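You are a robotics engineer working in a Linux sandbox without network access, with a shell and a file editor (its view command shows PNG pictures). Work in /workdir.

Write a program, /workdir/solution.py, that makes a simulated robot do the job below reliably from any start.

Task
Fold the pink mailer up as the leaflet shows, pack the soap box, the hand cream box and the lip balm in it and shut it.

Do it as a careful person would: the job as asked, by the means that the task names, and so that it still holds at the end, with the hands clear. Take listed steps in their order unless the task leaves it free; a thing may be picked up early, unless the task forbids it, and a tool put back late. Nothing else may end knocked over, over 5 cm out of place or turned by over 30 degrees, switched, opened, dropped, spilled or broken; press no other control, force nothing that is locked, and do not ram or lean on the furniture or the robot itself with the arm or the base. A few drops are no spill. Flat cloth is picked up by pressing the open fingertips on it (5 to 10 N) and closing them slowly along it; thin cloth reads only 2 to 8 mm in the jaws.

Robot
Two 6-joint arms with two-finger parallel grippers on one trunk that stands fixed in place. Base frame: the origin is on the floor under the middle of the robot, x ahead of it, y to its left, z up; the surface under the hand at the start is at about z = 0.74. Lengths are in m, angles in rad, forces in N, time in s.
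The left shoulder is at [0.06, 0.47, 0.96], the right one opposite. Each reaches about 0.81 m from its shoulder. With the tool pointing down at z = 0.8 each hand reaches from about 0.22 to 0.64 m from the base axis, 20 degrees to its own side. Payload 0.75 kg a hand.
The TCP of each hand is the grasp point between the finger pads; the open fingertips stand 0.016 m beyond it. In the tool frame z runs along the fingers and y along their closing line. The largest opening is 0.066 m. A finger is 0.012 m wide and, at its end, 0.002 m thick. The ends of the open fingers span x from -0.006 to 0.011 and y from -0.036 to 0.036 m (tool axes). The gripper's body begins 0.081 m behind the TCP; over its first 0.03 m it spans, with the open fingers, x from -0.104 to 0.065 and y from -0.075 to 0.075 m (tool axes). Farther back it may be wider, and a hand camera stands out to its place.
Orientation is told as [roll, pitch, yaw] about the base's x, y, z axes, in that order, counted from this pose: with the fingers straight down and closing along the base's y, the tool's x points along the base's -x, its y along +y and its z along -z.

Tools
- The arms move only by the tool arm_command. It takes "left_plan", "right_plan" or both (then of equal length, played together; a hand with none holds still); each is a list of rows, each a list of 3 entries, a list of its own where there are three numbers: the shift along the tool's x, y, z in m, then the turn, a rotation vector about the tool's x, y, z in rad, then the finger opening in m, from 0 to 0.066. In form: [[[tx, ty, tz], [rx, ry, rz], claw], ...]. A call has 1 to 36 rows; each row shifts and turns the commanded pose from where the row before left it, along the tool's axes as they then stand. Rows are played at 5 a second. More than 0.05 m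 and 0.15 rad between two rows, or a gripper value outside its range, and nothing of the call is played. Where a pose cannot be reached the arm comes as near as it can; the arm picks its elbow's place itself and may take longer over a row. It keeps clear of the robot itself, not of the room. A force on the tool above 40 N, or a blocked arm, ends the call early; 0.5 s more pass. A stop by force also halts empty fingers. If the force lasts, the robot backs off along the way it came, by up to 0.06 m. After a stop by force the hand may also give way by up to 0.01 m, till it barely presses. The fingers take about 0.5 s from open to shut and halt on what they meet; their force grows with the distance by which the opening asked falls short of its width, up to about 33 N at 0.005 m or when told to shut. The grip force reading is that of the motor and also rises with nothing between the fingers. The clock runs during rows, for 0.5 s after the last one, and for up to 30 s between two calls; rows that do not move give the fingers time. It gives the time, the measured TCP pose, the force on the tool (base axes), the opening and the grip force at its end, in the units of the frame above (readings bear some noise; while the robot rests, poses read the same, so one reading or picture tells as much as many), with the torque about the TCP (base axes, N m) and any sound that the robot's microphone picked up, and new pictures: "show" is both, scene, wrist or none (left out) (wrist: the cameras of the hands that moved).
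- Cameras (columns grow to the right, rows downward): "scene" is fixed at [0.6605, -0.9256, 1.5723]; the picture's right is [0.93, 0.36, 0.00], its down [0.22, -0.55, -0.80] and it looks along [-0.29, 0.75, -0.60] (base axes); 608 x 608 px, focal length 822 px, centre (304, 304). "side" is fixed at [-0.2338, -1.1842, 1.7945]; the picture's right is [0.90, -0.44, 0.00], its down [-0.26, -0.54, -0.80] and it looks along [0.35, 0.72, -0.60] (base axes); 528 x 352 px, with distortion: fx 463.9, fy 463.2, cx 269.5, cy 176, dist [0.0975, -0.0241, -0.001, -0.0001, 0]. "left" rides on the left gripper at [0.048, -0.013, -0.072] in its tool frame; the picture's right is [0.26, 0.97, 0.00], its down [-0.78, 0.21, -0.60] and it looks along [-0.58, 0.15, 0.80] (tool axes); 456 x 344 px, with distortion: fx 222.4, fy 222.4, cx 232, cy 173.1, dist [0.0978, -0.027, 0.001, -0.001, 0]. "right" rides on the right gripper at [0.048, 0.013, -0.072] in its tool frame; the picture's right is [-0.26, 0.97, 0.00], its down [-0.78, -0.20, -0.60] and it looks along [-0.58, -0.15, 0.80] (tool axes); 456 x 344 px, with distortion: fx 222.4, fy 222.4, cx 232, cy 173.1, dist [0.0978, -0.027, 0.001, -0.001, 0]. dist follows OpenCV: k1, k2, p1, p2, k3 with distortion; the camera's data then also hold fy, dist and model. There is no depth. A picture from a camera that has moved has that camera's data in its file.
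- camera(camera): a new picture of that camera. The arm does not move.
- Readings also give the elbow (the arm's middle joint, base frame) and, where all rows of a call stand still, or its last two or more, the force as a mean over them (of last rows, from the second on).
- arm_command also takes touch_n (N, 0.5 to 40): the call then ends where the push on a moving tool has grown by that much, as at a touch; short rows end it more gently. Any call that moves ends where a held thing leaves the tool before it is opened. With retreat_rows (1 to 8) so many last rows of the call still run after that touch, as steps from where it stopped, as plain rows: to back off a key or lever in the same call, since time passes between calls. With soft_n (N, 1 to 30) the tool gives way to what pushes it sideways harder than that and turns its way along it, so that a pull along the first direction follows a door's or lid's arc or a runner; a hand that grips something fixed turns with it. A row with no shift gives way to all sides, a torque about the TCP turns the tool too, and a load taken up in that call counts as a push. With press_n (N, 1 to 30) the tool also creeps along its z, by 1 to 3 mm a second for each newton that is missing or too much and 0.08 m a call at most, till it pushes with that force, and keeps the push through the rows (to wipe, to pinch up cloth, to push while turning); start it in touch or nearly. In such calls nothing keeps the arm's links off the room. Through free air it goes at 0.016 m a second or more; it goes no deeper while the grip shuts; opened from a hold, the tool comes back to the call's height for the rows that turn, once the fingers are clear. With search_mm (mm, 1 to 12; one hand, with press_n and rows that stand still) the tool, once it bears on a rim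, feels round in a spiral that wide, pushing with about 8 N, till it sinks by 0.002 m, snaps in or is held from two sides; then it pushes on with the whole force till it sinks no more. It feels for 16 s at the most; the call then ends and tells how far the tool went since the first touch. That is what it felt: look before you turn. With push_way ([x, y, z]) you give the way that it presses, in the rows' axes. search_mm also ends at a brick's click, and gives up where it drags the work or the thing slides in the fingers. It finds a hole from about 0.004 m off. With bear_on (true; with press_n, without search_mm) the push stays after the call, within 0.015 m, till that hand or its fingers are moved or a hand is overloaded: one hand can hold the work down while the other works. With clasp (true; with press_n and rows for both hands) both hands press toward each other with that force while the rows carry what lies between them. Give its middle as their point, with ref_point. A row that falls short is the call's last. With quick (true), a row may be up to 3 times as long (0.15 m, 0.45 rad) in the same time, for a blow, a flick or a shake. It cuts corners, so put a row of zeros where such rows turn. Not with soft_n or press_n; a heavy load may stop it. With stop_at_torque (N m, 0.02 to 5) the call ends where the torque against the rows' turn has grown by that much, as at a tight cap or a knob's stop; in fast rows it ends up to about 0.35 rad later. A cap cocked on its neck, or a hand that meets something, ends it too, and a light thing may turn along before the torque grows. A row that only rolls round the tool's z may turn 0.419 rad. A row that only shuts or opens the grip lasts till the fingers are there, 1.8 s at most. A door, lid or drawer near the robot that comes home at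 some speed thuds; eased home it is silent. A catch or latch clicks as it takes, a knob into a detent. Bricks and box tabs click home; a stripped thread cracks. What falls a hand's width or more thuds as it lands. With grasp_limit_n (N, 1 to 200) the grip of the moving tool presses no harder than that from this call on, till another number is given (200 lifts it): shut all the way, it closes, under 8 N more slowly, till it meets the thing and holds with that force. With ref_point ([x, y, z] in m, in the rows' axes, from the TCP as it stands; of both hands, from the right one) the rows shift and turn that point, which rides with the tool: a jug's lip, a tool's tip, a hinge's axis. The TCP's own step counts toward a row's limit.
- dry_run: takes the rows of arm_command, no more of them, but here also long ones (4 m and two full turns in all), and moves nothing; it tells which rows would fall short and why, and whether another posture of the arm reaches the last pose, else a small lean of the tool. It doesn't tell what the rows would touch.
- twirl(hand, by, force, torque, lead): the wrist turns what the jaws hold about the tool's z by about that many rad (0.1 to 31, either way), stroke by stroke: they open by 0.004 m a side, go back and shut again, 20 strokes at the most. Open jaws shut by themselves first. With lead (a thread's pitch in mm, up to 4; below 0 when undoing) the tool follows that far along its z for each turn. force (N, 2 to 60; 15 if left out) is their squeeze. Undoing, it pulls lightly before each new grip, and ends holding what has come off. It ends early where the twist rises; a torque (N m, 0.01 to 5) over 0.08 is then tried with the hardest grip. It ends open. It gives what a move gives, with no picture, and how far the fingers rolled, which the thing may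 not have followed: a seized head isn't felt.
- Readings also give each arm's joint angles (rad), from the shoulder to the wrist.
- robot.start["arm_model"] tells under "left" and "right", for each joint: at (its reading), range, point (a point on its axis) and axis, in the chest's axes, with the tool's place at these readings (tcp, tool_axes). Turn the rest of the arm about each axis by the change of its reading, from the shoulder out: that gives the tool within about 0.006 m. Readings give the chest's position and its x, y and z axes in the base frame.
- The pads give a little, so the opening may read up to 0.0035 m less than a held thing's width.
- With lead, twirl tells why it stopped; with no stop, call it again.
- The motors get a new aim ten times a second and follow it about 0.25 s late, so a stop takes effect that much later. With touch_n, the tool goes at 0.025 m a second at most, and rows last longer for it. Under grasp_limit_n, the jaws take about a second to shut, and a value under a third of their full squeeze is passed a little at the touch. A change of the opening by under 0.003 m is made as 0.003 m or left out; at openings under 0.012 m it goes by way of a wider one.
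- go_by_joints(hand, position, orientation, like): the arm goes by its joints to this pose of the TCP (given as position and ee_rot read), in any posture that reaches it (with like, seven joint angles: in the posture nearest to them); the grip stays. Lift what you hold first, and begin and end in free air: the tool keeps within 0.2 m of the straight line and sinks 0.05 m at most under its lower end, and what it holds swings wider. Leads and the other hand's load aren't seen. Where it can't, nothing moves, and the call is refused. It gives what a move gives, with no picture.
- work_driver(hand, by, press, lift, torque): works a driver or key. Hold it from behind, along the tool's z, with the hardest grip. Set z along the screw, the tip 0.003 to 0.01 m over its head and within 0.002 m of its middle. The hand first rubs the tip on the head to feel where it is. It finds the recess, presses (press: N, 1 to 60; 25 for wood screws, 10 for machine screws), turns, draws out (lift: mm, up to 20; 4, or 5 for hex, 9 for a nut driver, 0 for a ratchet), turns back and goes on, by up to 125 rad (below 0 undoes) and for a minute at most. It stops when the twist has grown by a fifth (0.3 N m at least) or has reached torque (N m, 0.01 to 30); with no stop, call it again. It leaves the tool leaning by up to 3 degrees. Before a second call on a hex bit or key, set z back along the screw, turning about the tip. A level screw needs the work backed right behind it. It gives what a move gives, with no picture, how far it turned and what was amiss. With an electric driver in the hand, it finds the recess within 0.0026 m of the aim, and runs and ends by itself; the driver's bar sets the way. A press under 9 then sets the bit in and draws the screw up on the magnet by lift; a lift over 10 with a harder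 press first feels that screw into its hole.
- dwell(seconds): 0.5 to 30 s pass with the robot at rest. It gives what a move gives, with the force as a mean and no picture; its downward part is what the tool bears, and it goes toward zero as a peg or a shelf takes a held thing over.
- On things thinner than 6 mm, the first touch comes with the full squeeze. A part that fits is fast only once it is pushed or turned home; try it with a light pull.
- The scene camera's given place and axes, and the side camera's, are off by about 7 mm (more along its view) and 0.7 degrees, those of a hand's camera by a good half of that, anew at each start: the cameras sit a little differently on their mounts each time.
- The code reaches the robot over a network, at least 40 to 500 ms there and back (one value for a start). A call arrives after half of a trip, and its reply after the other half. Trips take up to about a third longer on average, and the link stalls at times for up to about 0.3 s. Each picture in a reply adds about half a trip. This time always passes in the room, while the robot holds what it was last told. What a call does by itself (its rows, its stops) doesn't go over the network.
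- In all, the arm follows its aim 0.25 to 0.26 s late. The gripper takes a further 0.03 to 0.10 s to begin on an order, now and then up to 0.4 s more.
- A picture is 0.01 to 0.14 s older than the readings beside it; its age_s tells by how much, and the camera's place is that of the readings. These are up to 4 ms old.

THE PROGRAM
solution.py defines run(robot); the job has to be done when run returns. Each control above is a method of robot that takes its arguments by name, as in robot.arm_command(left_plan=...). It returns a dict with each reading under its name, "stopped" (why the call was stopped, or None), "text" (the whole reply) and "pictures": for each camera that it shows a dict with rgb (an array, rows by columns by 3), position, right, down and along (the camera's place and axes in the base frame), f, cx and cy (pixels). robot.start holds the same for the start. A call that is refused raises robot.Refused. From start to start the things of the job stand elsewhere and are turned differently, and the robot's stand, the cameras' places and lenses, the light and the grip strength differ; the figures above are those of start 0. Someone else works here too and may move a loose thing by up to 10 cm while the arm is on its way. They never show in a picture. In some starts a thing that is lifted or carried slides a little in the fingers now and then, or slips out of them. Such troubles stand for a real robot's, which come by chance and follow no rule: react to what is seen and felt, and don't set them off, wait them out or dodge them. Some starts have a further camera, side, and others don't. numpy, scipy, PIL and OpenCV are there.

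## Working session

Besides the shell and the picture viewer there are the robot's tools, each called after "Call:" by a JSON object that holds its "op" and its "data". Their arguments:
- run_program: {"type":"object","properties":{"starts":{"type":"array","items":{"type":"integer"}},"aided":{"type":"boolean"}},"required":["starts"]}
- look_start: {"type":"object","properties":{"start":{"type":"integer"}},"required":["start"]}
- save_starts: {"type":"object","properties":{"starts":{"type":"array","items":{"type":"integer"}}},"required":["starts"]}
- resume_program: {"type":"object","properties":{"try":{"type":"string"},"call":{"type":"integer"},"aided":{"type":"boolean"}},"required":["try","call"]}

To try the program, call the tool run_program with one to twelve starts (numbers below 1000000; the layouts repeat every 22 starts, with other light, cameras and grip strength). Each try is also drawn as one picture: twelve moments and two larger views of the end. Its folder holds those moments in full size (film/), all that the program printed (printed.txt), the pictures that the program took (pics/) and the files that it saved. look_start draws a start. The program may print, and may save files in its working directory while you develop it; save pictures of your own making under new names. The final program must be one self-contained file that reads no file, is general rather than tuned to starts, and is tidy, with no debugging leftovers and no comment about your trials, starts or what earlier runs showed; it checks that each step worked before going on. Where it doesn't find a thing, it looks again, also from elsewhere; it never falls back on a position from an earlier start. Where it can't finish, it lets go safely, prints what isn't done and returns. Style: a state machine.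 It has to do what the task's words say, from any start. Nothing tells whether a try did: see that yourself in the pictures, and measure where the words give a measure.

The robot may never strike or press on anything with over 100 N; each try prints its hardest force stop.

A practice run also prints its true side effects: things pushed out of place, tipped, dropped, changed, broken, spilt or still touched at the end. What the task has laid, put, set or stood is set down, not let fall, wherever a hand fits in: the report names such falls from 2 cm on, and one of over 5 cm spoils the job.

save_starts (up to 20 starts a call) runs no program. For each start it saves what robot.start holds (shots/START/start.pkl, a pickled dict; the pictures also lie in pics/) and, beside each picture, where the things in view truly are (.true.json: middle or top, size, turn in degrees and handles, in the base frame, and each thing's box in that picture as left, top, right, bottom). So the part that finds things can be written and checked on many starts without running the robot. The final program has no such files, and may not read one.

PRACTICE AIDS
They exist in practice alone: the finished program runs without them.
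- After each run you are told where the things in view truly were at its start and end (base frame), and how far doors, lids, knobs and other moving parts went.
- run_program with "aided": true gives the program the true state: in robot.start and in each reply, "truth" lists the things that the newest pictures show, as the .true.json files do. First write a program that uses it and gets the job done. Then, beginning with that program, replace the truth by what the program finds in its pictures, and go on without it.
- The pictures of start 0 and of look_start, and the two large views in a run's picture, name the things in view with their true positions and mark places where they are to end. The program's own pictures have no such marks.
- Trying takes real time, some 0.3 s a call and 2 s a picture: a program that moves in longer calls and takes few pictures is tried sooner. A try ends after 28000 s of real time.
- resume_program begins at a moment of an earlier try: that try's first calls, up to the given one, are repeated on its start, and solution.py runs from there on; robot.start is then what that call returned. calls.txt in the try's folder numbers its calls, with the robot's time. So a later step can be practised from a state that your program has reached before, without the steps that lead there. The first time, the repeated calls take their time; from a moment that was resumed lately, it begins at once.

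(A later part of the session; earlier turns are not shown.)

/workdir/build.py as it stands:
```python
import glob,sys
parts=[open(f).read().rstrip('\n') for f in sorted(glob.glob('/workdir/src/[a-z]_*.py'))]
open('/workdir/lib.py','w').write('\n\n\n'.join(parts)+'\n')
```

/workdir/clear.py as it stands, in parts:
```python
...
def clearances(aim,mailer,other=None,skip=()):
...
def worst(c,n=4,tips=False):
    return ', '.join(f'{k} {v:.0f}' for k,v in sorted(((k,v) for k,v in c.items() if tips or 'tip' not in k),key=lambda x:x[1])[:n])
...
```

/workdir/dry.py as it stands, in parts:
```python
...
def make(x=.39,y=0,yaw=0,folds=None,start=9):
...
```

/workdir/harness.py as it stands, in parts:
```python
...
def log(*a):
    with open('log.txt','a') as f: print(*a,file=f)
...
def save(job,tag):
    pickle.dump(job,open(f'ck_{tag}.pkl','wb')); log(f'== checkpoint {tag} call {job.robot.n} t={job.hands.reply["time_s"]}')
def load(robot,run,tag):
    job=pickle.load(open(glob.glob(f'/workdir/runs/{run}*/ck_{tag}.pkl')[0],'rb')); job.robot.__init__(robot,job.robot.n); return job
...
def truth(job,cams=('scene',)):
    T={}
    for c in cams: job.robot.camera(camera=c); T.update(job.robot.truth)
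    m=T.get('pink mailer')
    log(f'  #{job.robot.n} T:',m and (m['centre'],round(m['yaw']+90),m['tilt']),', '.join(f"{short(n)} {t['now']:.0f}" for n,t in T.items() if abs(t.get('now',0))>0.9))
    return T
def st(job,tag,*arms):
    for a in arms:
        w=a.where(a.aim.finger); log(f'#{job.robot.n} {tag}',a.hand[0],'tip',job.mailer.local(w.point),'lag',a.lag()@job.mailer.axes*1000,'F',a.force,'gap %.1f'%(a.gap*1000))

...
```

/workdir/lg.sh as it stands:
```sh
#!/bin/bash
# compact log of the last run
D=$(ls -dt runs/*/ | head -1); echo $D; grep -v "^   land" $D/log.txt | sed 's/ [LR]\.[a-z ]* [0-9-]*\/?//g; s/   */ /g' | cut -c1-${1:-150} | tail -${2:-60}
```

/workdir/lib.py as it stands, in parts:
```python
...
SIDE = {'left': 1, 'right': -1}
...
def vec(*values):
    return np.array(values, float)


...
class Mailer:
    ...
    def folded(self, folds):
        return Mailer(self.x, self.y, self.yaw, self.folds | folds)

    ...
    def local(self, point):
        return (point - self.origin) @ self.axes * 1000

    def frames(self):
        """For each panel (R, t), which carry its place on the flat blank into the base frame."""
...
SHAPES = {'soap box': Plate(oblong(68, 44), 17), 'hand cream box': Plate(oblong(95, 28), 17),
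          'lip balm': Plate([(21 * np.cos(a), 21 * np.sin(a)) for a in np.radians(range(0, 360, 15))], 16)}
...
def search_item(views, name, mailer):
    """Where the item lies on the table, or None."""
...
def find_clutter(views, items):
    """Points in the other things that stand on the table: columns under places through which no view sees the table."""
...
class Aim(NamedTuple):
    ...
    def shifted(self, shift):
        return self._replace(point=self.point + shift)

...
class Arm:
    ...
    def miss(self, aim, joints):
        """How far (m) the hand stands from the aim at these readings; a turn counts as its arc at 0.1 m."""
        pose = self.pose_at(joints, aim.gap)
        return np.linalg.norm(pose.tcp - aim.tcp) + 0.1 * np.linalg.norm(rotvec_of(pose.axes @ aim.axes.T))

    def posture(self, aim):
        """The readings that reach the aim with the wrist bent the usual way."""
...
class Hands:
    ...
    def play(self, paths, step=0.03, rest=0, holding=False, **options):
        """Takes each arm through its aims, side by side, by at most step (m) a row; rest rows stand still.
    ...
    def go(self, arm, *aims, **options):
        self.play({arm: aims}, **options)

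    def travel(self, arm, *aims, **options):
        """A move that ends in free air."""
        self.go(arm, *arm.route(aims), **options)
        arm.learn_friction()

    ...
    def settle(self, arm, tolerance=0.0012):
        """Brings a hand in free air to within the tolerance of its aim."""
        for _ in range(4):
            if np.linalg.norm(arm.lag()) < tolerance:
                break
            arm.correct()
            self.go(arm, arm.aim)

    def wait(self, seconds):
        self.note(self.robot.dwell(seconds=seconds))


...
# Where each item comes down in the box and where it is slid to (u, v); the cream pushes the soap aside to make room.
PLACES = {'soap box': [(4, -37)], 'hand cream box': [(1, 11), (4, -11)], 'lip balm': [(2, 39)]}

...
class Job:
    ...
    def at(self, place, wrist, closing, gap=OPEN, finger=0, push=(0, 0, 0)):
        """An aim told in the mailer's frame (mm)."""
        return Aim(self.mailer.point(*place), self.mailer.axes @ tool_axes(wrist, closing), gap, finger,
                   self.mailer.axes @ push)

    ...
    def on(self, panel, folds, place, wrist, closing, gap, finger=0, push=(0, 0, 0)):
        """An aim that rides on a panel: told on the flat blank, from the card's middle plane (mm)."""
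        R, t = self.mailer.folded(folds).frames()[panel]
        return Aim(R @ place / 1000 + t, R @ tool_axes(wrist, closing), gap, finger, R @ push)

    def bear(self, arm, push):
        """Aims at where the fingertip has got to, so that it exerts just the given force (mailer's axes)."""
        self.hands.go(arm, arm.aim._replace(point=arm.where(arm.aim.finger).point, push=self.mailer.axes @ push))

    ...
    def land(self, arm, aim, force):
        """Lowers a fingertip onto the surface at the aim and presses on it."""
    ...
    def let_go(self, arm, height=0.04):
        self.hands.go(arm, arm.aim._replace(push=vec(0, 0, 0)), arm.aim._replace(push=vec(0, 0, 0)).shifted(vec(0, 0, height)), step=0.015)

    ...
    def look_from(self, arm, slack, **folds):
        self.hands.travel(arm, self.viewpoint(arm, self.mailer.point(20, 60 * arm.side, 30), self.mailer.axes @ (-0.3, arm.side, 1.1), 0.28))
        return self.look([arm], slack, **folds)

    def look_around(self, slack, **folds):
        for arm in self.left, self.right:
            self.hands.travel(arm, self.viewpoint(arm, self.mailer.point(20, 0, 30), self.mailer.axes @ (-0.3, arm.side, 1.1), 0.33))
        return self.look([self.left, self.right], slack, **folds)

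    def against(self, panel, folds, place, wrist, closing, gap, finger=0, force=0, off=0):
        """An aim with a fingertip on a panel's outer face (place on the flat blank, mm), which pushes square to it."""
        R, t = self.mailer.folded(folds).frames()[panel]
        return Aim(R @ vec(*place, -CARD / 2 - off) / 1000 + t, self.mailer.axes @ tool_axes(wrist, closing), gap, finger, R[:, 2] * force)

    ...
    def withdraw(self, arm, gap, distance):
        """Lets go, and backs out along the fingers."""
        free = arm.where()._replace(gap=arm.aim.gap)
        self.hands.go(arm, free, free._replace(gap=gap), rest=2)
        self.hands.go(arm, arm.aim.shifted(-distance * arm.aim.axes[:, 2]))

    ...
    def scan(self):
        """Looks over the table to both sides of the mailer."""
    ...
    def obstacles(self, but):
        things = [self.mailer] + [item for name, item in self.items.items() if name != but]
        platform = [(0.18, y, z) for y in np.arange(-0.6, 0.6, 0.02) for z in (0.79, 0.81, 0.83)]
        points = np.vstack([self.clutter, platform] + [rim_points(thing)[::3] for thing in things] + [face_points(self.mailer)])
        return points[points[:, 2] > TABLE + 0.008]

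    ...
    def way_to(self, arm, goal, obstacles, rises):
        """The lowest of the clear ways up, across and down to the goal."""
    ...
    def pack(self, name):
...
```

Call:
{"op": "resume_program", "data": {"try": "059_start9", "call": 317, "aided": true}}

```text
start 9: the program ran to its end; ended at 685 s after 114 calls; force stops 0; side effects: none; picture: runs/065_start9/film.png
truly, at the start (base frame, m): pink mailer middle [0.342, 0.004, 0.741], turned -90.0 degrees; soap box middle [0.456, -0.199, 0.748], turned -177.0 degrees; pink mailer inside top [0.346, 0.005, 0.743], turned -90.0 degrees; hand cream box middle [0.344, -0.295, 0.748], turned 63.0 degrees; lip balm middle [0.6, 0.242, 0.748], turned 17.0 degrees; caddy handle middle [0.375, -0.405, 0.812], turned -180.0 degrees; pink mailer left outer wall middle [0.342, 0.134, 0.741], turned to -0.0 degrees (shut 90.0, open 0.0); pink mailer left wall top middle [0.341, 0.169, 0.741], turned to 0.0 degrees (shut 90.0, open 0.0); pink mailer left front ear middle [0.255, 0.124, 0.741], turned to -0.0 degrees (shut 90.0, open 0.0); pink mailer left inner wall middle [0.341, 0.204, 0.741], turned to 0.0 degrees (shut 90.0, open 0.0); pink mailer left back ear middle [0.428, 0.125, 0.741], turned to 0.0 degrees (shut 90.0, open 0.0); pink mailer right inner wall middle [0.344, -0.195, 0.741], turned to 0.0 degrees (shut 90.0, open 0.0); pink mailer right wall top middle [0.343, -0.16, 0.741], turned to 0.0 degrees (shut 90.0, open 0.0); pink mailer front wall middle [0.255, 0.004, 0.741], turned to 0.0 degrees (shut 90.0, open 0.0); pink mailer right back ear middle [0.43, -0.115, 0.741], turned to 0.0 degrees (shut 90.0, open 0.0); pink mailer back wall middle [0.431, 0.005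, 0.741], turned to -0.0 degrees (shut 90.0, open 0.0)
truly, at the end (base frame, m): pink mailer middle [0.41, 0.003, 0.741], turned -93.0 degrees; soap box middle [0.482, -0.204, 0.748], turned 176.0 degrees; pink mailer inside top [0.414, 0.003, 0.743], turned -93.0 degrees; hand cream box middle [0.344, -0.295, 0.748], turned 63.0 degrees; lip balm middle [0.6, 0.242, 0.748], turned 17.0 degrees; pink mailer left lid wing middle [0.473, 0.11, 0.86], turned to 8.7 degrees (shut 90.0, open 0.0); pink mailer right lid wing middle [0.465, -0.11, 0.86], turned to 1.1 degrees (shut 90.0, open 0.0); pink mailer right wall top middle [0.405, -0.092, 0.805], turned to 88.9 degrees (shut 90.0, open 0.0); pink mailer left wall top middle [0.415, 0.098, 0.805], turned to 88.5 degrees (shut 90.0, open 0.0); pink mailer right front ear middle [0.373, -0.09, 0.772], turned to 89.5 degrees (shut 90.0, open 0.0); pink mailer right outer wall middle [0.405, -0.095, 0.773], turned to 89.6 degrees (shut 90.0, open 0.0); pink mailer right inner wall middle [0.405, -0.088, 0.774], turned to 90.5 degrees (shut 90.0, open 0.0); pink mailer left outer wall middle [0.415, 0.101, 0.773], turned to 89.6 degrees (shut 90.0, open 0.0); pink mailer left front ear middle [0.383, 0.1, 0.772], turned to 89.5 degrees (shut 90.0, open 0.0); pink mailer left inner wall middle [0.415, 0.094, 0.774], turned to 90.9 degrees (shut 90.0, open 0.0); pink mailer tuck flap middle [0.479, -0.001, 0.942], turned to -0.3 degrees (shut 90.0, open 0.0)
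truly, parts that move: pink mailer left outer wall turns from 90 (shut) to 0 (open) degrees: -0 at the start, -0 to 90.4 on the way, 89.6 at the end; pink mailer left wall top turns from 90 (shut) to 0 (open) degrees: 0 at the start, -0.1 to 88.5 on the way, 88.5 at the end; pink mailer left front ear turns from 90 (shut) to 0 (open) degrees: -0 at the start, -0 to 90 on the way, 89.5 at the end; pink mailer left inner wall turns from 90 (shut) to 0 (open) degrees: 0 at the start, 0 to 108.6 on the way, 90.9 at the end; pink mailer left back ear turns from 90 (shut) to 0 (open) degrees: 0 at the start, 0 to 91.5 on the way, 89.5 at the end; pink mailer right inner wall turns from 90 (shut) to 0 (open) degrees: 0 at the start, 0 to 107.5 on the way, 90.5 at the end; pink mailer right wall top turns from 90 (shut) to 0 (open) degrees: 0 at the start, 0 to 99.1 on the way, 88.9 at the end; pink mailer front wall turns from 90 (shut) to 0 (open) degrees: 0 at the start, 0 to 89.3 on the way, 89.3 at the end
```

```bash
cd /workdir && ./lg.sh 150 50 | grep -v SEEN
```

```text
runs/065_start9/
330 raised [82.1 23.1 5.4 88.3 68.8] roll 28.5 gap 0.0 grip 16.3 F [-1.1 2.3 -0.6] tip [ 9.1 98.4 93.5]
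333 raised [86.4 64.5 21. 88.3 68.8] roll 85.5 gap 48.1 grip 0.7 F [-1.7 1.9 4.1] tip [ 3. 64.5 75.3]
#337 ear pinched r tip [ 36.4 -97.2 48.7] lag [ 0.1 -0.2 -0.7] F [-1.6 0. 0.5] gap 2.2
#338 upright r tip [ 19. -95.6 35.1] lag [ 2.5 -1.8 2.8] F [ 2.4 2.6 13. ] gap 2.2
 #340 T: ([0.403, 0.002, 0.741], -2, 0) L.top 68, R.back ear 86, L.inner 20, R.front ear 88, R.outer 14, L.outer 85, L.front ear 89, L.back ear 89, R.
343 rolled [85.4 75. 55. nan nan] roll 130.0 gap 45.6 grip 0.8 F [-2.9 -1.5 5.8] tip [ 8. 113.7 51.2]
 #344 STOP stopped in row 7 (left hand): the held thing left the tool; the commanded pose is now the [-0.3, 0.3, 0.8] [0.2, -0.4, 0.7]
 #345 STOP stopped in row 2 (left hand): the held thing left the tool; the commanded pose is now the [-0.7, -0.3, 1.3] [1.1, 1.8, 0.3]
 #346 STOP stopped in row 3 (left hand): the held thing left the tool; the commanded pose is now the [0.1, 1.4, 1.9] [0.6, -0.7, -0.7]
349 rolled [90.3 82.8 78.7 nan nan] roll 161.5 gap 19.7 grip 2.2 F [-2.3 4.4 4.4] tip [17.7 96. 37.9]
 insist [ 3.5 -0.1 0.4] [-1.6 1.9 2.8]
 insist [ 2.4 -0.1 1.3] [-3.8 2.2 1.8]
353 low [90.4 82.5 77.6 nan 91.3] roll 160.1 gap 27.5 grip 1.0 F [-3.8 2.2 1.8] tip [38.7 94.9 19.5]
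== checkpoint lowleft call 353 t=582.9
356 shut [ 89.9 71.5 108.6 nan nan] roll 180.1 gap 8.9 grip 21.3 F [ 1.1 -4.5 -1.2] tip [39.6 91.2 20.1]
 #357 ! heard: click, click
359 slid [89.7 80.5 99.9 nan 91.2] roll 180.4 gap 9.5 grip 5.8 F [ 1. -1.8 19. ] tip [37.9 92.1 8.7]
362 pressed [89.7 88.3 92.1 nan 91.2] roll 180.4 gap 9.7 grip 6.4 F [ 6.5 -1.8 28.6] tip [38.1 93.3 7.7]
== checkpoint wallleft call 372 t=605.2
391 raised [80.9 25.7 7.3 88. 89.7] roll 33.0 gap 0.0 grip 15.2 F [-1.1 -2. 0.6] tip [ 7.6 -98.9 94. ]
394 raised [85.2 76.6 13.7 88. nan] roll 90.3 gap 48.1 grip 0.0 F [-1.4 -1.4 3.1] tip [ 0.7 -66. 74.5]
404 rolled [85.8 76.3 55.5 88.1 nan] roll 131.8 gap 45.1 grip 0.8 F [-1.3 1.9 4.2] tip [ 6.2 -114.3 51.2]
407 rolled [90.4 99.1 58.9 nan 89.7] roll 158.0 gap 21.3 grip 3.6 F [-2.6 -2.6 5.5] tip [ 14.5 -96.7 39.8]
 insist [ 3.1 -0.3 0.2] [-0.9 -2.2 2.7]
 insist [ 3. -0.3 -0.4] [-2.9 -1.4 2.3]
 insist [ 1.9 -0.2 0.3] [-4.9 -2.7 3.8]
412 low [90.1 98.8 60.6 nan 89.7] roll 159.4 gap 27.8 grip 2.7 F [-4.9 -2.7 3.8] tip [ 39.2 -94.3 20.5]
== checkpoint lowright call 412 t=662.6
415 shut [ 89.9 72.7 107.5 nan 89.7] roll 180.2 gap 8.6 grip 21.2 F [-1.1 2.6 -0.7] tip [ 37.6 -90.6 22.7]
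 #416 ! heard: click, click
418 slid [89.6 85.4 95. nan 89.7] roll 180.4 gap 9.2 grip 5.3 F [ 0.3 2.7 17.5] tip [ 34.8 -90.2 9.1]
421 pressed [89.7 89.2 91.2 nan 89.7] roll 180.4 gap 9.2 grip 5.7 F [ 4.4 2. 30.5] tip [ 34.6 -90.4 8.1]
== checkpoint wallright call 431 t=684.3
```

```bash
cd /workdir
cat > solution.py <<'E'
import sys; sys.path.insert(0,'/workdir')
from lib import *
from harness import *
def run(robot):
    j=load(robot,'065','wallright')
    W=j.scan()
    for n in SHAPES: j.items[n]=search_item(W,n,j.mailer); log(n,j.items[n].centre*1000)
    j.clutter=find_clutter(W,j.items.values()); save(j,'scan')
    for n in SHAPES:
        j.pack(n); T=truth(j,('scene','right')); log([(k,j.mailer.local(np.array(T[k]['centre'])),T[k]['yaw']) for k in SHAPES if k in T]); save(j,n.split()[0])
E
```

```text
(no output)
```

Call:
{"op": "resume_program", "data": {"try": "065_start9", "call": 431, "aided": true}}

```text
start 9: the program ran to its end; ended at 843 s after 95 calls; force stops 0; side effects: none; picture: runs/066_start9/film.png
truly, at the start (base frame, m): pink mailer middle [0.342, 0.004, 0.741], turned -90.0 degrees; soap box middle [0.456, -0.199, 0.748], turned -177.0 degrees; pink mailer inside top [0.346, 0.005, 0.743], turned -90.0 degrees; hand cream box middle [0.344, -0.295, 0.748], turned 63.0 degrees; lip balm middle [0.6, 0.242, 0.748], turned 17.0 degrees; caddy handle middle [0.375, -0.405, 0.812], turned -180.0 degrees; pink mailer left outer wall middle [0.342, 0.134, 0.741], turned to -0.0 degrees (shut 90.0, open 0.0); pink mailer left wall top middle [0.341, 0.169, 0.741], turned to 0.0 degrees (shut 90.0, open 0.0); pink mailer left front ear middle [0.255, 0.124, 0.741], turned to -0.0 degrees (shut 90.0, open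 0.0); pink mailer left inner wall middle [0.341, 0.204, 0.741], turned to 0.0 degrees (shut 90.0, open 0.0); pink mailer left back ear middle [0.428, 0.125, 0.741], turned to 0.0 degrees (shut 90.0, open 0.0); pink mailer right inner wall middle [0.344, -0.195, 0.741], turned to 0.0 degrees (shut 90.0, open 0.0); pink mailer right wall top middle [0.343, -0.16, 0.741], turned to 0.0 degrees (shut 90.0, open 0.0); pink mailer front wall middle [0.255, 0.004, 0.741], turned to 0.0 degrees (shut 90.0, open 0.0); pink mailer right back ear middle [0.43, -0.115, 0.741], turned to 0.0 degrees (shut 90.0, open 0.0); pink mailer back wall middle [0.431, 0.005, 0.741], turned to -0.0 degrees (shut 90.0, open 0.0)
truly, at the end (base frame, m): pink mailer middle [0.411, -0.001, 0.741], turned -93.0 degrees; soap box middle [0.415, -0.052, 0.751], turned 3.0 degrees; pink mailer inside top [0.415, -0.001, 0.743], turned -93.0 degrees; hand cream box middle [0.415, -0.011, 0.751], turned 178.0 degrees; lip balm middle [0.418, 0.038, 0.751], turned 13.0 degrees; caddy handle middle [0.375, -0.405, 0.812], turned -180.0 degrees; pink mailer right lid wing middle [0.466, -0.114, 0.86], turned to 1.0 degrees (shut 90.0, open 0.0); pink mailer left lid wing middle [0.474, 0.106, 0.86], turned to 8.7 degrees (shut 90.0, open 0.0); pink mailer right wall top middle [0.406, -0.096, 0.805], turned to 88.9 degrees (shut 90.0, open 0.0); pink mailer left wall top middle [0.415, 0.094, 0.805], turned to 88.5 degrees (shut 90.0, open 0.0); purple cap middle [0.345, -0.485, 0.754], turned -180.0 degrees; orange bottle middle [0.455, -0.465, 0.782], turned -90.0 degrees; pink mailer right outer wall middle [0.406, -0.1, 0.773], turned to 89.6 degrees (shut 90.0, open 0.0); pink mailer right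 inner wall middle [0.406, -0.093, 0.774], turned to 90.5 degrees (shut 90.0, open 0.0); pink mailer left outer wall middle [0.416, 0.097, 0.773], turned to 89.6 degrees (shut 90.0, open 0.0); pink mailer right back ear middle [0.438, -0.098, 0.772], turned to 89.5 degrees (shut 90.0, open 0.0)
truly, parts that move: pink mailer left outer wall turns from 90 (shut) to 0 (open) degrees: -0 at the start, -0 to 90.4 on the way, 89.6 at the end; pink mailer left wall top turns from 90 (shut) to 0 (open) degrees: 0 at the start, -0.1 to 88.5 on the way, 88.5 at the end; pink mailer left front ear turns from 90 (shut) to 0 (open) degrees: -0 at the start, -0 to 90 on the way, 89.5 at the end; pink mailer left inner wall turns from 90 (shut) to 0 (open) degrees: 0 at the start, 0 to 108.6 on the way, 90.9 at the end; pink mailer left back ear turns from 90 (shut) to 0 (open) degrees: 0 at the start, 0 to 91.5 on the way, 89.5 at the end; pink mailer right inner wall turns from 90 (shut) to 0 (open) degrees: 0 at the start, 0 to 107.5 on the way, 90.5 at the end; pink mailer right wall top turns from 90 (shut) to 0 (open) degrees: 0 at the start, 0 to 99.1 on the way, 88.9 at the end; pink mailer front wall turns from 90 (shut) to 0 (open) degrees: 0 at the start, 0 to 89.4 on the way, 89.4 at the end
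```

```bash
cd /workdir && ./lg.sh 150 70 | tail -42 | grep -v 'insist\| way' | cut -c1-150
```

```text
 fit 0.67/16 [ 3.4 1. 0. -0. 0. 0. ]
 fit 0.59/19 [-0.6 2.1 0. 0. -0. 0. ]
lip balm [592.5 237.5 748. ]
== checkpoint scan call 447 t=710.3
 fit 0.88/45 [-0.4 0.4 -0.6 0. -0. 2.3]
#456 gripped 7.4 r tip [ 80.4 -202.1 6.2] lag [-1.2 -2.7 -1.8] F [ 0.6 -0.1 -0.2] gap 43.5
 fit 0.89/31 [-1. 1.4 -3.2 -0.3 -0.2 0. ]
 #463 SEEN 0.407 0.002 -3 share 0.77 n 439 err -3 -1 -0| front 88/89 back 91/90 lid -6/-5 L.top 90/88 L.inner 90/91 R.front ear 90/90 R.back ear 90/90
#469 in box r tip [ 4.1 -37.6 37.3] lag [-0.6 -0.7 0. ] F [0.5 0.8 0.1] gap 43.5
#470 set down r tip [ 2.6 -39.3 10. ] lag [1. 0.9 1.3] F [ 0. -0.2 1.7] gap 43.5
 #476 T: ([0.41, 0.002, 0.741], -3, 0) R.lid wing 1, L.lid wing 9, R.top 89, L.top 88, R.front ear 90, R.outer 90, L.outer 90, R.inner 90
[('soap box', array([ 7.2, -37.2, 11. ]), -3.0), ('hand cream box', array([ -46.8, -299.5, 8. ]), 63.0), ('lip balm', array([180. , 250.4, 8. ]), 17.0
== checkpoint soap call 476 t=758.3
 fit 0.75/64 [-0.7 2. -0.1 0.1 0. 1.9]
#485 gripped 7.1 r tip [ -50.8 -302.1 3.7] lag [0.5 0.3 0.8] F [-0.8 -0.7 4.4] gap 27.3
 fit 0.87/26 [-0.6 -0.4 -1.3 0.2 1.8 0.3]
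 #491 SEEN 0.408 0.001 -3 share 0.79 n 512 err -2 -1 0| front 88/89 back 91/90 lid -6/-5 L.back ear 90/90 L.outer 90/90 L.top 90/88 L.inner 90/91 L.wi
#496 in box r tip [ 0.9 9.9 31.4] lag [-0.1 0.7 1.6] F [-0.3 0.7 0.6] gap 27.0
#499 set down r tip [ 4.5 -10.6 6.7] lag [ 3.2 -2.6 0.3] F [-2.4 -0.8 4.4] gap 27.0
 #505 T: ([0.412, -0.005, 0.741], -2, 0) R.lid wing 1, L.lid wing 9, R.top 89, L.top 88, R.front ear 90, R.outer 90, R.inner 90, R.back ear 90
[('soap box', array([ 11.1, -55.4, 11. ]), 4.0), ('hand cream box', array([ 7.8, -9.6, 11. ]), 178.0), ('lip balm', array([180.3, 250.2, 8. ]), 17.0)]
== checkpoint hand call 505 t=802.2
 fit 1.67/15 [ 7.7 -1.8 0.1 0. -0. 0. ]
#511 gripped 7.5 l tip [183.6 242.9 6. ] lag [-2.8 1. -1.5] F [-0.4 -0.3 0.3] gap 41.0
 fit 0.00/0 [0. 0. 0. 0. 0. 0.]
 #517 SEEN 0.411 -0.007 -2 share 0.75 n 438 err -1 -2 -0| front 88/89 back 91/90 lid -6/-5 L.outer 90/90 L.top 90/88 L.inner 90/91 L.wing 10/9 R.outer
#519 in box l tip [ 5.8 38.9 33.7] lag [-1.2 0.1 0.3] F [0.2 0.9 1.5] gap 41.0
#520 set down l tip [ 4.7 40.9 6.4] lag [ 0. -1.9 1.6] F [-0.8 -1.1 3.1] gap 41.0
 #526 T: ([0.411, -0.001, 0.741], -3, 0) R.lid wing 1, L.lid wing 9, R.top 89, L.top 88, R.outer 90, R.inner 90, L.outer 90, R.back ear 90
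[('soap box', array([ 5.5, -44.6, 11. ]), 3.0), ('hand cream box', array([ 3.9, -3.6, 11. ]), 178.0), ('lip balm', array([ 5.1, 45.5, 11. ]), 13.0)]
== checkpoint lip call 526 t=842.9
```

```bash
cd /workdir
python - <<'E'
s=open('src/f_job.py').read()
s=s.replace("[(4, -37)], 'hand cream box': [(1, 11), (4, -11)], 'lip balm': [(2, 39)]","[(4, -36)], 'hand cream box': [(1, 12), (3, -5)], 'lip balm': [(2, 44)]")
s+='''
    # ------------------------------------------------------------ the lid

    def wing_aim(self, arm, lid, wing, gap=0, out=0, push=(0, 0)):
        """The fingers around a wing of the standing lid, from above; out (mm) draws them back."""
        s, name = arm.side, f'{arm.hand} wing'
        wrist = 1, 0.3 * s, np.interp(wing, (40, 95), (0, -0.2))
        aim = self.on(name, {'lid': lid, name: wing}, (186, 116 * s, 0), wrist, (0, 0, -s), gap)
        return aim.shifted(-aim.axes[:, 2] * out / 1000)._replace(push=self.mailer.axes @ (0, -s * push[0], -push[1]))

    def fold_wings(self):
        arms, lid = (self.left, self.right), self.mailer.folds['lid']
        wings = {arm: self.mailer.folds[f'{arm.hand} wing'] for arm in arms}
        for arm in arms:
            self.hands.travel(arm, *self.way_to(arm, self.wing_aim(arm, lid, wings[arm], 0.04, 60), self.obstacles(None), (0.2, 0.28)))
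        self.hands.play({arm: [self.wing_aim(arm, lid, wings[arm], 0.036)] for arm in arms}, step=0.015)
        for arm in arms:
            self.hands.settle(arm, 0.002)
        self.hands.play({arm: [self.wing_aim(arm, lid, wings[arm])] for arm in arms}, rest=3, grasp_limit_n=200)
        st(self, 'wings', *arms)
        for steps in (((lid, 25, 0, 2), (lid, 50, 2, 3), (0, 75, 4, 4), (3, 102, 6, 5)), ((15, 102, 6, 5), (25, 100, 6, 4), (35, 96, 4, 4)),
                      ((45, 92, 1, 4), (54, 92, 0, 4))):
            self.hands.play({arm: [self.wing_aim(arm, *step[:2], push=step[2:]) for step in steps] for arm in arms}, step=0.006)
            st(self, 'wings', *arms)
            truth(self, ('scene', 'left', 'right'))
        self.hands.wait(12)
        self.hands.play({arm: [self.wing_aim(arm, 54, 90, 0.016)] for arm in arms}, rest=2)
        self.hands.play({arm: [self.wing_aim(arm, 54, 90, 0.016, 45), self.wing_aim(arm, 54, 90, 0.016, 45).shifted(
            self.mailer.axes @ (0, 0.07 * arm.side, 0.03))] for arm in arms}, step=0.015)
        self.mailer = self.mailer.folded({'lid': 45, 'left wing': 89, 'right wing': 89})
        self.look_around(0.01, lid=(0, 60))

    def hold_wall(self, arm, force=22):
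        aim = self.at((-10, 96 * arm.side, 66), (-0.2, 0.75 * arm.side, 1), (0, 1, 0), 0)
        self.hands.travel(arm, aim.shifted(self.mailer.axes @ (0, 0.03 * arm.side, 0.05)))
        self.land(arm, aim, force)

    def crease_tuck(self):
        L, start = self.left, self.mailer.folds['lid']

        def aim(lid, tuck, gap=0, out=0, force=0):
            aim = self.on('tuck', {'lid': lid, 'tuck': tuck}, (272, 42, 0), (-0.15, 1, 0), (0, 0, -1), gap, push=(-force, 0, 0.3 * force))
            return aim.shifted(-aim.axes[:, 2] * out / 1000)

        self.hands.travel(L, aim(start, 0, 0.045, 70))
        self.hands.go(L, aim(start, 0, 0.04), step=0.015)
        self.hands.go(L, aim(start, 0), rest=3)
        st(self, 'tuck', L)
        for steps in ((start, 20, 2), (45, 40, 4)), ((45, 60, 4), (45, 82, 4)):
            self.hands.go(L, *[aim(lid, tuck, force=force) for lid, tuck, force in steps], step=0.006)
            st(self, 'tuck', L)
            truth(self, ('scene', 'left'))
        self.hands.wait(10)
        self.hands.go(L, aim(45, 65), aim(45, 48), step=0.008)
        self.withdraw(L, 0.03, 0.07)
        self.mailer = self.mailer.folded({'lid': 45, 'tuck': 45})
        self.look_from(L, 0.005, lid=(20, 60), tuck=(20, 70))

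    def push_tuck(self):
        L, folds = self.left, self.mailer.folds

        def aim(lid, tuck, force=0, drag=0, off=0):
            lean = np.tan(np.radians(np.interp(lid + tuck, (90, 172), (5, 48))))
            aim = self.against('tuck', {'lid': lid, 'tuck': tuck}, (262, 30), (-lean, 0.25, 1), (0, 1, 0), 0, 0, force, off + 2)
            return aim._replace(push=aim.push + drag * self.mailer.folded({'lid': lid, 'tuck': tuck}).frames()['tuck'][0][:, 0])

        self.hands.travel(L, aim(folds['lid'], folds['tuck'], off=50), aim(folds['lid'], folds['tuck'], off=8))
        self.hands.settle(L, 0.002)
        for steps in (((48, 60, 3, -1), (50, 80, 6, -2)), ((52, 100, 8, 0), (55, 116, 9, 3)), ((60, 116, 9, 5), (66, 113, 9, 5))):
            self.hands.go(L, *[aim(*step) for step in steps], step=0.004)
            st(self, 'tuck in', L)
            truth(self, ('scene', 'left'))
        self.hands.go(L, aim(66, 105, off=3), aim(66, 105, off=25).shifted(vec(0, 0, 0.02)), step=0.006)
        self.mailer = self.mailer.folded({'lid': 66, 'tuck': 100})
        truth(self, ('scene', 'left'))

    def press_lid(self):
        L = self.left

        def aim(lid, force=0, off=0):
            return self.against('lid', {'lid': lid}, (212, 20), (-0.1, 0.2, 1), (0, 1, 0), 0, 0, force, off)

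        self.hands.travel(L, L.aim.shifted(vec(0, 0, 0.06)), aim(60, off=20))
        self.hands.go(L, *[aim(lid, 8) for lid in (66, 74, 82, 90)], step=0.005)
        self.bear(L, (0, 0, -20))
        st(self, 'lid', L)
        truth(self, ('scene', 'left'))
        self.hands.wait(20)
        self.let_go(L, 0.08)
'''
open('src/f_job.py','w').write(s)
E
python build.py; cat > t9.py <<'E'
import dry
from lib import *
F={'front':89,'back':90,'lid':-5,'left wing':8}|{f'{h} {w}':90 for h in SIDE for w in('front ear','back ear','outer','top','inner')}
j=dry.make(.41,0.0,0,F); dry.VERB=0
j.fold_wings(); j.hold_wall(j.right); j.crease_tuck(); j.push_tuck(); j.press_lid()
E
python t9.py
```

```text
fold_wings:1428 l  [ 35.  36.  71.  16.  66. -52.]  f+tip|L.wing -2, f-tip|L.wing -2, f+|L.wing -1, f-|L.wing -1
fold_wings:1428 r  [ 35.  38.  67.  18.  70. -60.]  f+tip|R.wing -2, f-tip|R.wing -2, f+|R.wing -1, f-|R.wing -1
fold_wings:1432 l  [ 50.  29.  86. -16.  47.  69.]  f+tip|L.wing -1, f-tip|L.wing -1, f+|L.wing -1, f-|L.wing -1
fold_wings:1432 r  [ 50.  29.  86. -16.  47.  69.]  f+tip|R.wing -1, f-tip|R.wing -1, f+|R.wing -1, f-|R.wing -1
fold_wings:1432 l  [ 63.  28. 110. -87.  39. 136.]  f+tip|L.wing -1, f-tip|L.wing -1, f-|L.wing -1, f+|L.wing 1
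fold_wings:1432 r  [ 63.  28. 110. -87.  39. 136.]  f+tip|R.wing -1, f-tip|R.wing -1, f+|R.wing -1, f-|R.wing 1
fold_wings:1432 l  [  69.   38.  114. -110.   59.  158.]  f+tip|L.wing -1, f-tip|L.wing -1, f-|L.wing -0, f+|L.wing 1
fold_wings:1432 r  [  69.   38.  114. -110.   59.  158.]  f+tip|R.wing -1, f-tip|R.wing -1, f+|R.wing -0, f-|R.wing 1
fold_wings:1436 l  [  68.   38.  114. -110.   58.  156.]  f-|L.wing 3
fold_wings:1436 r  [  68.   38.  114. -110.   58.  156.]  f+|R.wing 3
land:927 r  [ 38.  28. 110.  65.  24. -22.]  f+tip|R.top -1, f-tip|R.top -1
land:927 r  [ 38.  28. 110.  65.  24. -23.]  f+tip|R.top -1, f-tip|R.top -1
land:927 r  [ 38.  28. 110.  66.  24. -23.]  f+tip|R.top -1
land:927 r  [ 38.  29. 110.  67.  23. -24.]  f+tip|R.top -1, f+|R.top 6
land:927 r  [ 38.  29. 110.  67.  23. -25.]  f+tip|R.top -1, f+|R.top 4, f+|R.outer 5, f-|R.outer 5
land:927 r  [ 38.  29. 110.  68.  23. -25.]  f+tip|R.top -1, f+|R.outer 3, f+|R.top 3, f-|R.outer 5
land:927 r  [ 38.  30. 110.  69.  23. -26.]  f+tip|R.top -1, f+tip|R.front ear -1, f+|R.top 1, f+|R.outer 2, f-|R.outer 5
bear:910 r  [ 38.  30. 110.  69.  23. -26.]  f+tip|R.front ear -1, f+tip|R.top -1, f+|R.top 1, f+|R.outer 2, f-|R.outer 5
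crease_tuck:1456 l  [ 34.  39. 111. 117.  82. 161.]  f+|tuck -1, f-|tuck -1, f+tip|tuck -1, f-tip|tuck -1
crease_tuck:1459 l  [ 34.  41. 112. 113.  79. 120.]  f+tip|tuck -1, f-tip|tuck -1, f+|tuck -1, f-|tuck -1
crease_tuck:1459 l  [ 34.  43. 111. 112.  73.  78.]  f+tip|tuck -1, f-tip|tuck -1, f+|tuck -1, f-|tuck -1, f-|L.wing 1
crease_tuck:1463 l  [ 34.  41. 112. 113.  78. 112.]  f+|tuck -1, f-|tuck -1, f+tip|tuck -1, f-tip|tuck -1
withdraw:1235 l  [ 34.  41. 112. 113.  78. 112.]  f+|tuck -1
withdraw:1236 l  [ 24.  39. 117. 104.  83. 110.]  f+|tuck 5
push_tuck:1479 l  [ 69.  32. 100. -71.  41. 119.]  f+tip|tuck -1
push_tuck:1479 l  [ 70.  34. 101. -74.  41. 124.]  f+tip|tuck -1, f-tip|tuck -1, f+|tuck 4, f-|tuck 5
press_lid:1493 l  [54. 40. 77.  3. 51. 52.]  f-tip|lid -1, f+tip|lid -1
bear:910 l  [54. 40. 77.  3. 51. 52.]  f+|tuck -1, f-|tuck -1, f-|lid -1, f+|lid -1
let_go:941 l  [54. 34. 72.  2. 62. 52.]  f+|tuck -1, f-|tuck -1, f+tip|lid -1, f-|lid -1, f+|lid -1
```

```bash
cd /workdir && cat > solution.py <<'E'
import sys; sys.path.insert(0,'/workdir')
from lib import *
from harness import *
def run(robot):
    j=load(robot,'066','lip')
    j.look_around(0.01,lid=(-15,5),left_wing=(0,20),right_wing=(-5,10))
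    j.fold_wings(); save(j,'wings'); j.hold_wall(j.right); j.look_from(j.left,0.005,lid=(20,60)); j.crease_tuck(); save(j,'tuck'); j.push_tuck(); save(j,'tuckin'); j.press_lid()
    j.let_go(j.right,0.08); j.hands.wait(10); truth(j)
E
```

```text
(no output)
```

Call:
{"op": "resume_program", "data": {"try": "066_start9", "call": 526, "aided": true}}

```text
start 9: the program ran to its end; ended at 1012 s after 81 calls; force stops 0; side effects: none; picture: runs/067_start9/film.png
truly, at the start (base frame, m): pink mailer middle [0.342, 0.004, 0.741], turned -90.0 degrees; soap box middle [0.456, -0.199, 0.748], turned -177.0 degrees; pink mailer inside top [0.346, 0.005, 0.743], turned -90.0 degrees; hand cream box middle [0.344, -0.295, 0.748], turned 63.0 degrees; lip balm middle [0.6, 0.242, 0.748], turned 17.0 degrees; caddy handle middle [0.375, -0.405, 0.812], turned -180.0 degrees; pink mailer left outer wall middle [0.342, 0.134, 0.741], turned to -0.0 degrees (shut 90.0, open 0.0); pink mailer left wall top middle [0.341, 0.169, 0.741], turned to 0.0 degrees (shut 90.0, open 0.0); pink mailer left front ear middle [0.255, 0.124, 0.741], turned to -0.0 degrees (shut 90.0, open 0.0); pink mailer left inner wall middle [0.341, 0.204, 0.741], turned to 0.0 degrees (shut 90.0, open 0.0); pink mailer left back ear middle [0.428, 0.125, 0.741], turned to 0.0 degrees (shut 90.0, open 0.0); pink mailer right inner wall middle [0.344, -0.195, 0.741], turned to 0.0 degrees (shut 90.0, open 0.0); pink mailer right wall top middle [0.343, -0.16, 0.741], turned to 0.0 degrees (shut 90.0, open 0.0); pink mailer front wall middle [0.255, 0.004, 0.741], turned to 0.0 degrees (shut 90.0, open 0.0); pink mailer right back ear middle [0.43, -0.115, 0.741], turned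 to 0.0 degrees (shut 90.0, open 0.0); pink mailer back wall middle [0.431, 0.005, 0.741], turned to -0.0 degrees (shut 90.0, open 0.0)
truly, at the end (base frame, m): pink mailer middle [0.412, 0.001, 0.741], turned -98.0 degrees; soap box middle [0.41, -0.051, 0.751], turned -2.0 degrees; hand cream box middle [0.415, -0.01, 0.751], turned 173.0 degrees; pink mailer tuck flap middle [0.349, 0.01, 0.864], turned to -33.2 degrees (shut 90.0, open 0.0); pink mailer lid middle [0.416, 0.0, 0.823], turned to 70.0 degrees (shut 90.0, open 0.0); pink mailer right wall top middle [0.398, -0.094, 0.805], turned to 88.9 degrees (shut 90.0, open 0.0); pink mailer right lid wing middle [0.395, -0.086, 0.801], turned to 88.6 degrees (shut 90.0, open 0.0); pink mailer left wall top middle [0.426, 0.095, 0.805], turned to 88.4 degrees (shut 90.0, open 0.0); pink mailer right outer wall middle [0.397, -0.097, 0.773], turned to 89.6 degrees (shut 90.0, open 0.0); pink mailer right inner wall middle [0.398, -0.09, 0.774], turned to 90.4 degrees (shut 90.0, open 0.0); pink mailer front wall middle [0.356, 0.009, 0.773], turned to 89.3 degrees (shut 90.0, open 0.0); pink mailer left inner wall middle [0.425, 0.091, 0.774], turned to 91.0 degrees (shut 90.0, open 0.0); pink mailer left outer wall middle [0.426, 0.098, 0.773], turned to 89.6 degrees (shut 90.0, open 0.0); pink mailer back wall middle [0.468, -0.008, 0.773], turned to 90.2 degrees (shut 90.0, open 0.0); caddy handle middle [0.375, -0.405, 0.812], turned -180.0 degrees; mailer leaflet middle [0.758, 0.021, 0.873], turned -90.0 degrees
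truly, parts that move: pink mailer left outer wall turns from 90 (shut) to 0 (open) degrees: -0 at the start, -0 to 89.6 on the way, 89.6 at the end; pink mailer left wall top turns from 90 (shut) to 0 (open) degrees: 0 at the start, 0 to 88.5 on the way, 88.4 at the end; pink mailer left front ear turns from 90 (shut) to 0 (open) degrees: -0 at the start, -0 to 89.5 on the way, 89.5 at the end; pink mailer left inner wall turns from 90 (shut) to 0 (open) degrees: 0 at the start, 0 to 91 on the way, 91 at the end; pink mailer left back ear turns from 90 (shut) to 0 (open) degrees: 0 at the start, 0 to 89.5 on the way, 89.5 at the end; pink mailer right inner wall turns from 90 (shut) to 0 (open) degrees: 0 at the start, 0 to 90.5 on the way, 90.4 at the end; pink mailer right wall top turns from 90 (shut) to 0 (open) degrees: 0 at the start, 0 to 88.9 on the way, 88.9 at the end; pink mailer front wall turns from 90 (shut) to 0 (open) degrees: 0 at the start, 0 to 91 on the way, 89.3 at the end
```

```bash
cd /workdir && ./lg.sh 400 70 | sed -E 's/,? [LR]\.(front ear|back ear|outer|top|inner) [0-9/?]+//g' | cut -c1-170
```

```text
runs/067_start9/
 #532 SEEN 0.411 -0.004 -3 share 0.78 n 899 err 0 -3 0| front 88/? back 91/? lid -6/? L.wing 14/9 R.wing 5/1
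 way 1 40
 way 1 40
#536 wings l tip [ 53.2 114.5 128.7] lag [1.1 0.7 2.6] F [-0.6 0.2 6.9] gap 2.2
#536 wings r tip [ 57.1 -114.6 130.1] lag [ 1.7 -1.3 0.9] F [ 0.1 -1.9 1.9] gap 1.9
#537 wings l tip [ 20.1 79.9 124.6] lag [2.7 1.8 4.2] F [-0.9 3.9 3.7] gap 4.6
#537 wings r tip [ 20.5 -78.4 129. ] lag [ 2.5 -3.1 -0.1] F [-1.8 -6.4 8. ] gap 4.9
 #540 T: ([0.411, 0.0, 0.742], -4, 0) L.lid wing 102, R.lid wing 101, lid 3, back 91, front 89
#541 wings l tip [-7.1 85.6 98.6] lag [ 0.4 -1.1 3. ] F [1.4 0.5 1.7] gap 4.6
#541 wings r tip [-10.2 -79.2 104.1] lag [ 3.5 -5.1 -2.5] F [0.3 0.1 6.9] gap 5.1
 #544 T: ([0.41, 0.0, 0.741], -3, 0) L.lid wing 95, R.lid wing 95, lid 34, front 89, back 91
#545 wings l tip [-13.6 88.9 77.5] lag [-1.9 -2.3 1.6] F [ 1. -2.1 2.6] gap 4.1
#545 wings r tip [-19.5 -80.4 82.1] lag [ 4. -5.8 -2.8] F [-3.2 -0.3 9.5] gap 4.9
 #548 T: ([0.41, 0.0, 0.741], -3, 0) L.lid wing 91, R.lid wing 90, lid 54, front 89, back 91
 #557 SEEN 0.403 -0.004 -5 share 0.88 n 1166 err -3 -3 -0| front 88/89 back 91/91 lid 30/30 L.wing 89/86 R.wing 89/85
== checkpoint wings call 557 t=899.7
 #566 SEEN 0.403 -0.004 -5 share 0.86 n 793 err -4 -4 -0| front 88/89 back 91/91 lid 30/30 L.wing 89/86 R.wing 89/85
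#569 tuck l tip [-21.9 39.6 197.5] lag [-0.8 2.4 -1.9] F [-0.5 1.1 1.8] gap 2.2
#570 tuck l tip [-62. 40.7 149. ] lag [-6.5 1.6 -8.5] F [-0.6 -3.8 5.2] gap 3.5
 #572 T: ([0.407, 0.0, 0.741], -5, 0), R.lid wing 88, tuck flap -39, L.lid wing 88, lid 65, front 89, back 91
#573 tuck l tip [-52.1 43.5 118.1] lag [-6.6 -0.8 -9.8] F [-6.8 6.7 4.8] gap 2.4
 #575 T: ([0.415, -0.004, 0.741], -10, 0), R.lid wing 89, tuck flap -59, lid 84, front 89, L.lid wing 89, back 89
 #583 SEEN 0.408 -0.004 -8 share 0.71 n 632 err -4 -3 1| front 88/90 back 91/91 lid 63/63 tuck 11/-33 L.wing 89/88 R.wing 89/88
== checkpoint tuck call 583 t=950.5
#586 tuck in l tip [-47.3 40.9 109.9] lag [ -9.5 -10.7 4.5] F [ 2.5 -2.6 -0.9] gap 0.0
 #588 T: ([0.412, -0.001, 0.741], -9, 0), R.lid wing 89, tuck flap -26, lid 68, L.lid wing 88, front 90, back 91
#589 tuck in l tip [-28.8 45.8 92.1] lag [-14.6 -15.4 1.6] F [ 0.8 -1.4 1.7] gap 0.0
 #591 T: ([0.412, -0.001, 0.741], -9, 0), R.lid wing 89, tuck flap -24, lid 77, L.lid wing 89, front 90
#592 tuck in l tip [-31.4 46.1 75.1] lag [-17.3 -15.7 -0.7] F [0.3 0.2 2.7] gap 0.0
 #594 T: ([0.412, -0.001, 0.741], -9, 0), R.lid wing 89, tuck flap -26, lid 86, front 90, L.lid wing 89
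 #597 T: ([0.412, -0.001, 0.741], -8, 0), R.lid wing 89, tuck flap -25, front 90, lid 83, L.lid wing 89, back 91
== checkpoint tuckin call 597 t=965.9
#600 lid l tip [-39.8 24.2 66.4] lag [ 0.3 -0.6 0.8] F [-1.1 -0.7 26.2] gap 0.0
 #602 T: ([0.412, -0.001, 0.741], -8, 0), R.lid wing 89, tuck flap -33, lid 91, front 91, L.lid wing 89
 #607 T: ([0.412, 0.001, 0.741], -8, 0) tuck flap -33, lid 70, R.lid wing 89, L.lid wing 89, front 89
```

```bash
cd /workdir
cat > exp.py <<'E'
import dry,clear
from lib import *
F={'front':89,'back':90,'lid':30,'left wing':89,'right wing':89}|{f'{h} {w}':90 for h in SIDE for w in('front ear','back ear','outer','top','inner')}
j=dry.make(.403,0.0,-5,F); a=j.left
for c in -1,1:
  for sl in -0.15,0.1:
    for lid,t in ((30,0),(45,40),(45,82)):
        aim=j.on('tuck', {'lid': lid, 'tuck': t}, (272, 42, 0), (sl, 1, 0), (0, 0, c), 0); q=a.posture(aim)
        C={k:v for k,v in clear.clearances(aim,j.mailer.folded({'lid':lid,'tuck':t}),j.right.aim).items() if 'tuck' not in k}
        print(c,sl,lid,t,np.degrees(q),'%.0f'%(a.miss(aim,q)*1e3),clear.worst(C,3,True))
E
python exp.py
```

```text
-1 -0.15 30 0 [  31.   40.  103.  112.   83. -172.] 7 f+|lid 19, f-|lid 19, f+|left wing 27
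-1 -0.15 45 40 [ 33.  42. 109. 107.  81. 123.] 0 f+|lid 18, f-|lid 18, f-|left wing 18
-1 -0.15 45 82 [ 33.  44. 108. 106.  76.  81.] 0 f-|left wing 1, f+|lid 17, f-|lid 17
-1 0.1 30 0 [  32.   30.  110.  111.   67. -172.] 2 f+|lid 32, f-|lid 32, f+tip|lid 37
-1 0.1 45 40 [ 37.  37. 120. 125.  76. 114.] 0 f+|lid 31, f-|lid 31, f-|left wing 32
-1 0.1 45 82 [ 36.  46. 114. 125.  82.  69.] 0 f-|left wing 7, f-|front 16, f-|left outer 17
1 -0.15 30 0 [ 31.  41. 102. 112.  83.   4.] 0 f+|lid 6, f-|lid 6, f+|left wing 13
1 -0.15 45 40 [ 32.  43. 107. 107.  81. -56.] 0 f+|lid 5, f-|lid 5, f+|left wing 6
1 -0.15 45 82 [ 32.  43. 106. 105.  75. -98.] 0 f+|left wing 0, f+|lid 5, f-|lid 5
1 0.1 30 0 [ 32.  32. 109. 111.  68.   6.] 0 f+|lid 21, f-|lid 21, f+|left wing 29
1 0.1 45 40 [ 36.  38. 118. 124.  76. -65.] 0 f+|lid 20, f-|lid 20, f+|left wing 21
1 0.1 45 82 [  35.   46.  114.  124.   82. -110.] 0 f+|left wing 3, f+|left top 18, f+|left outer 19
```

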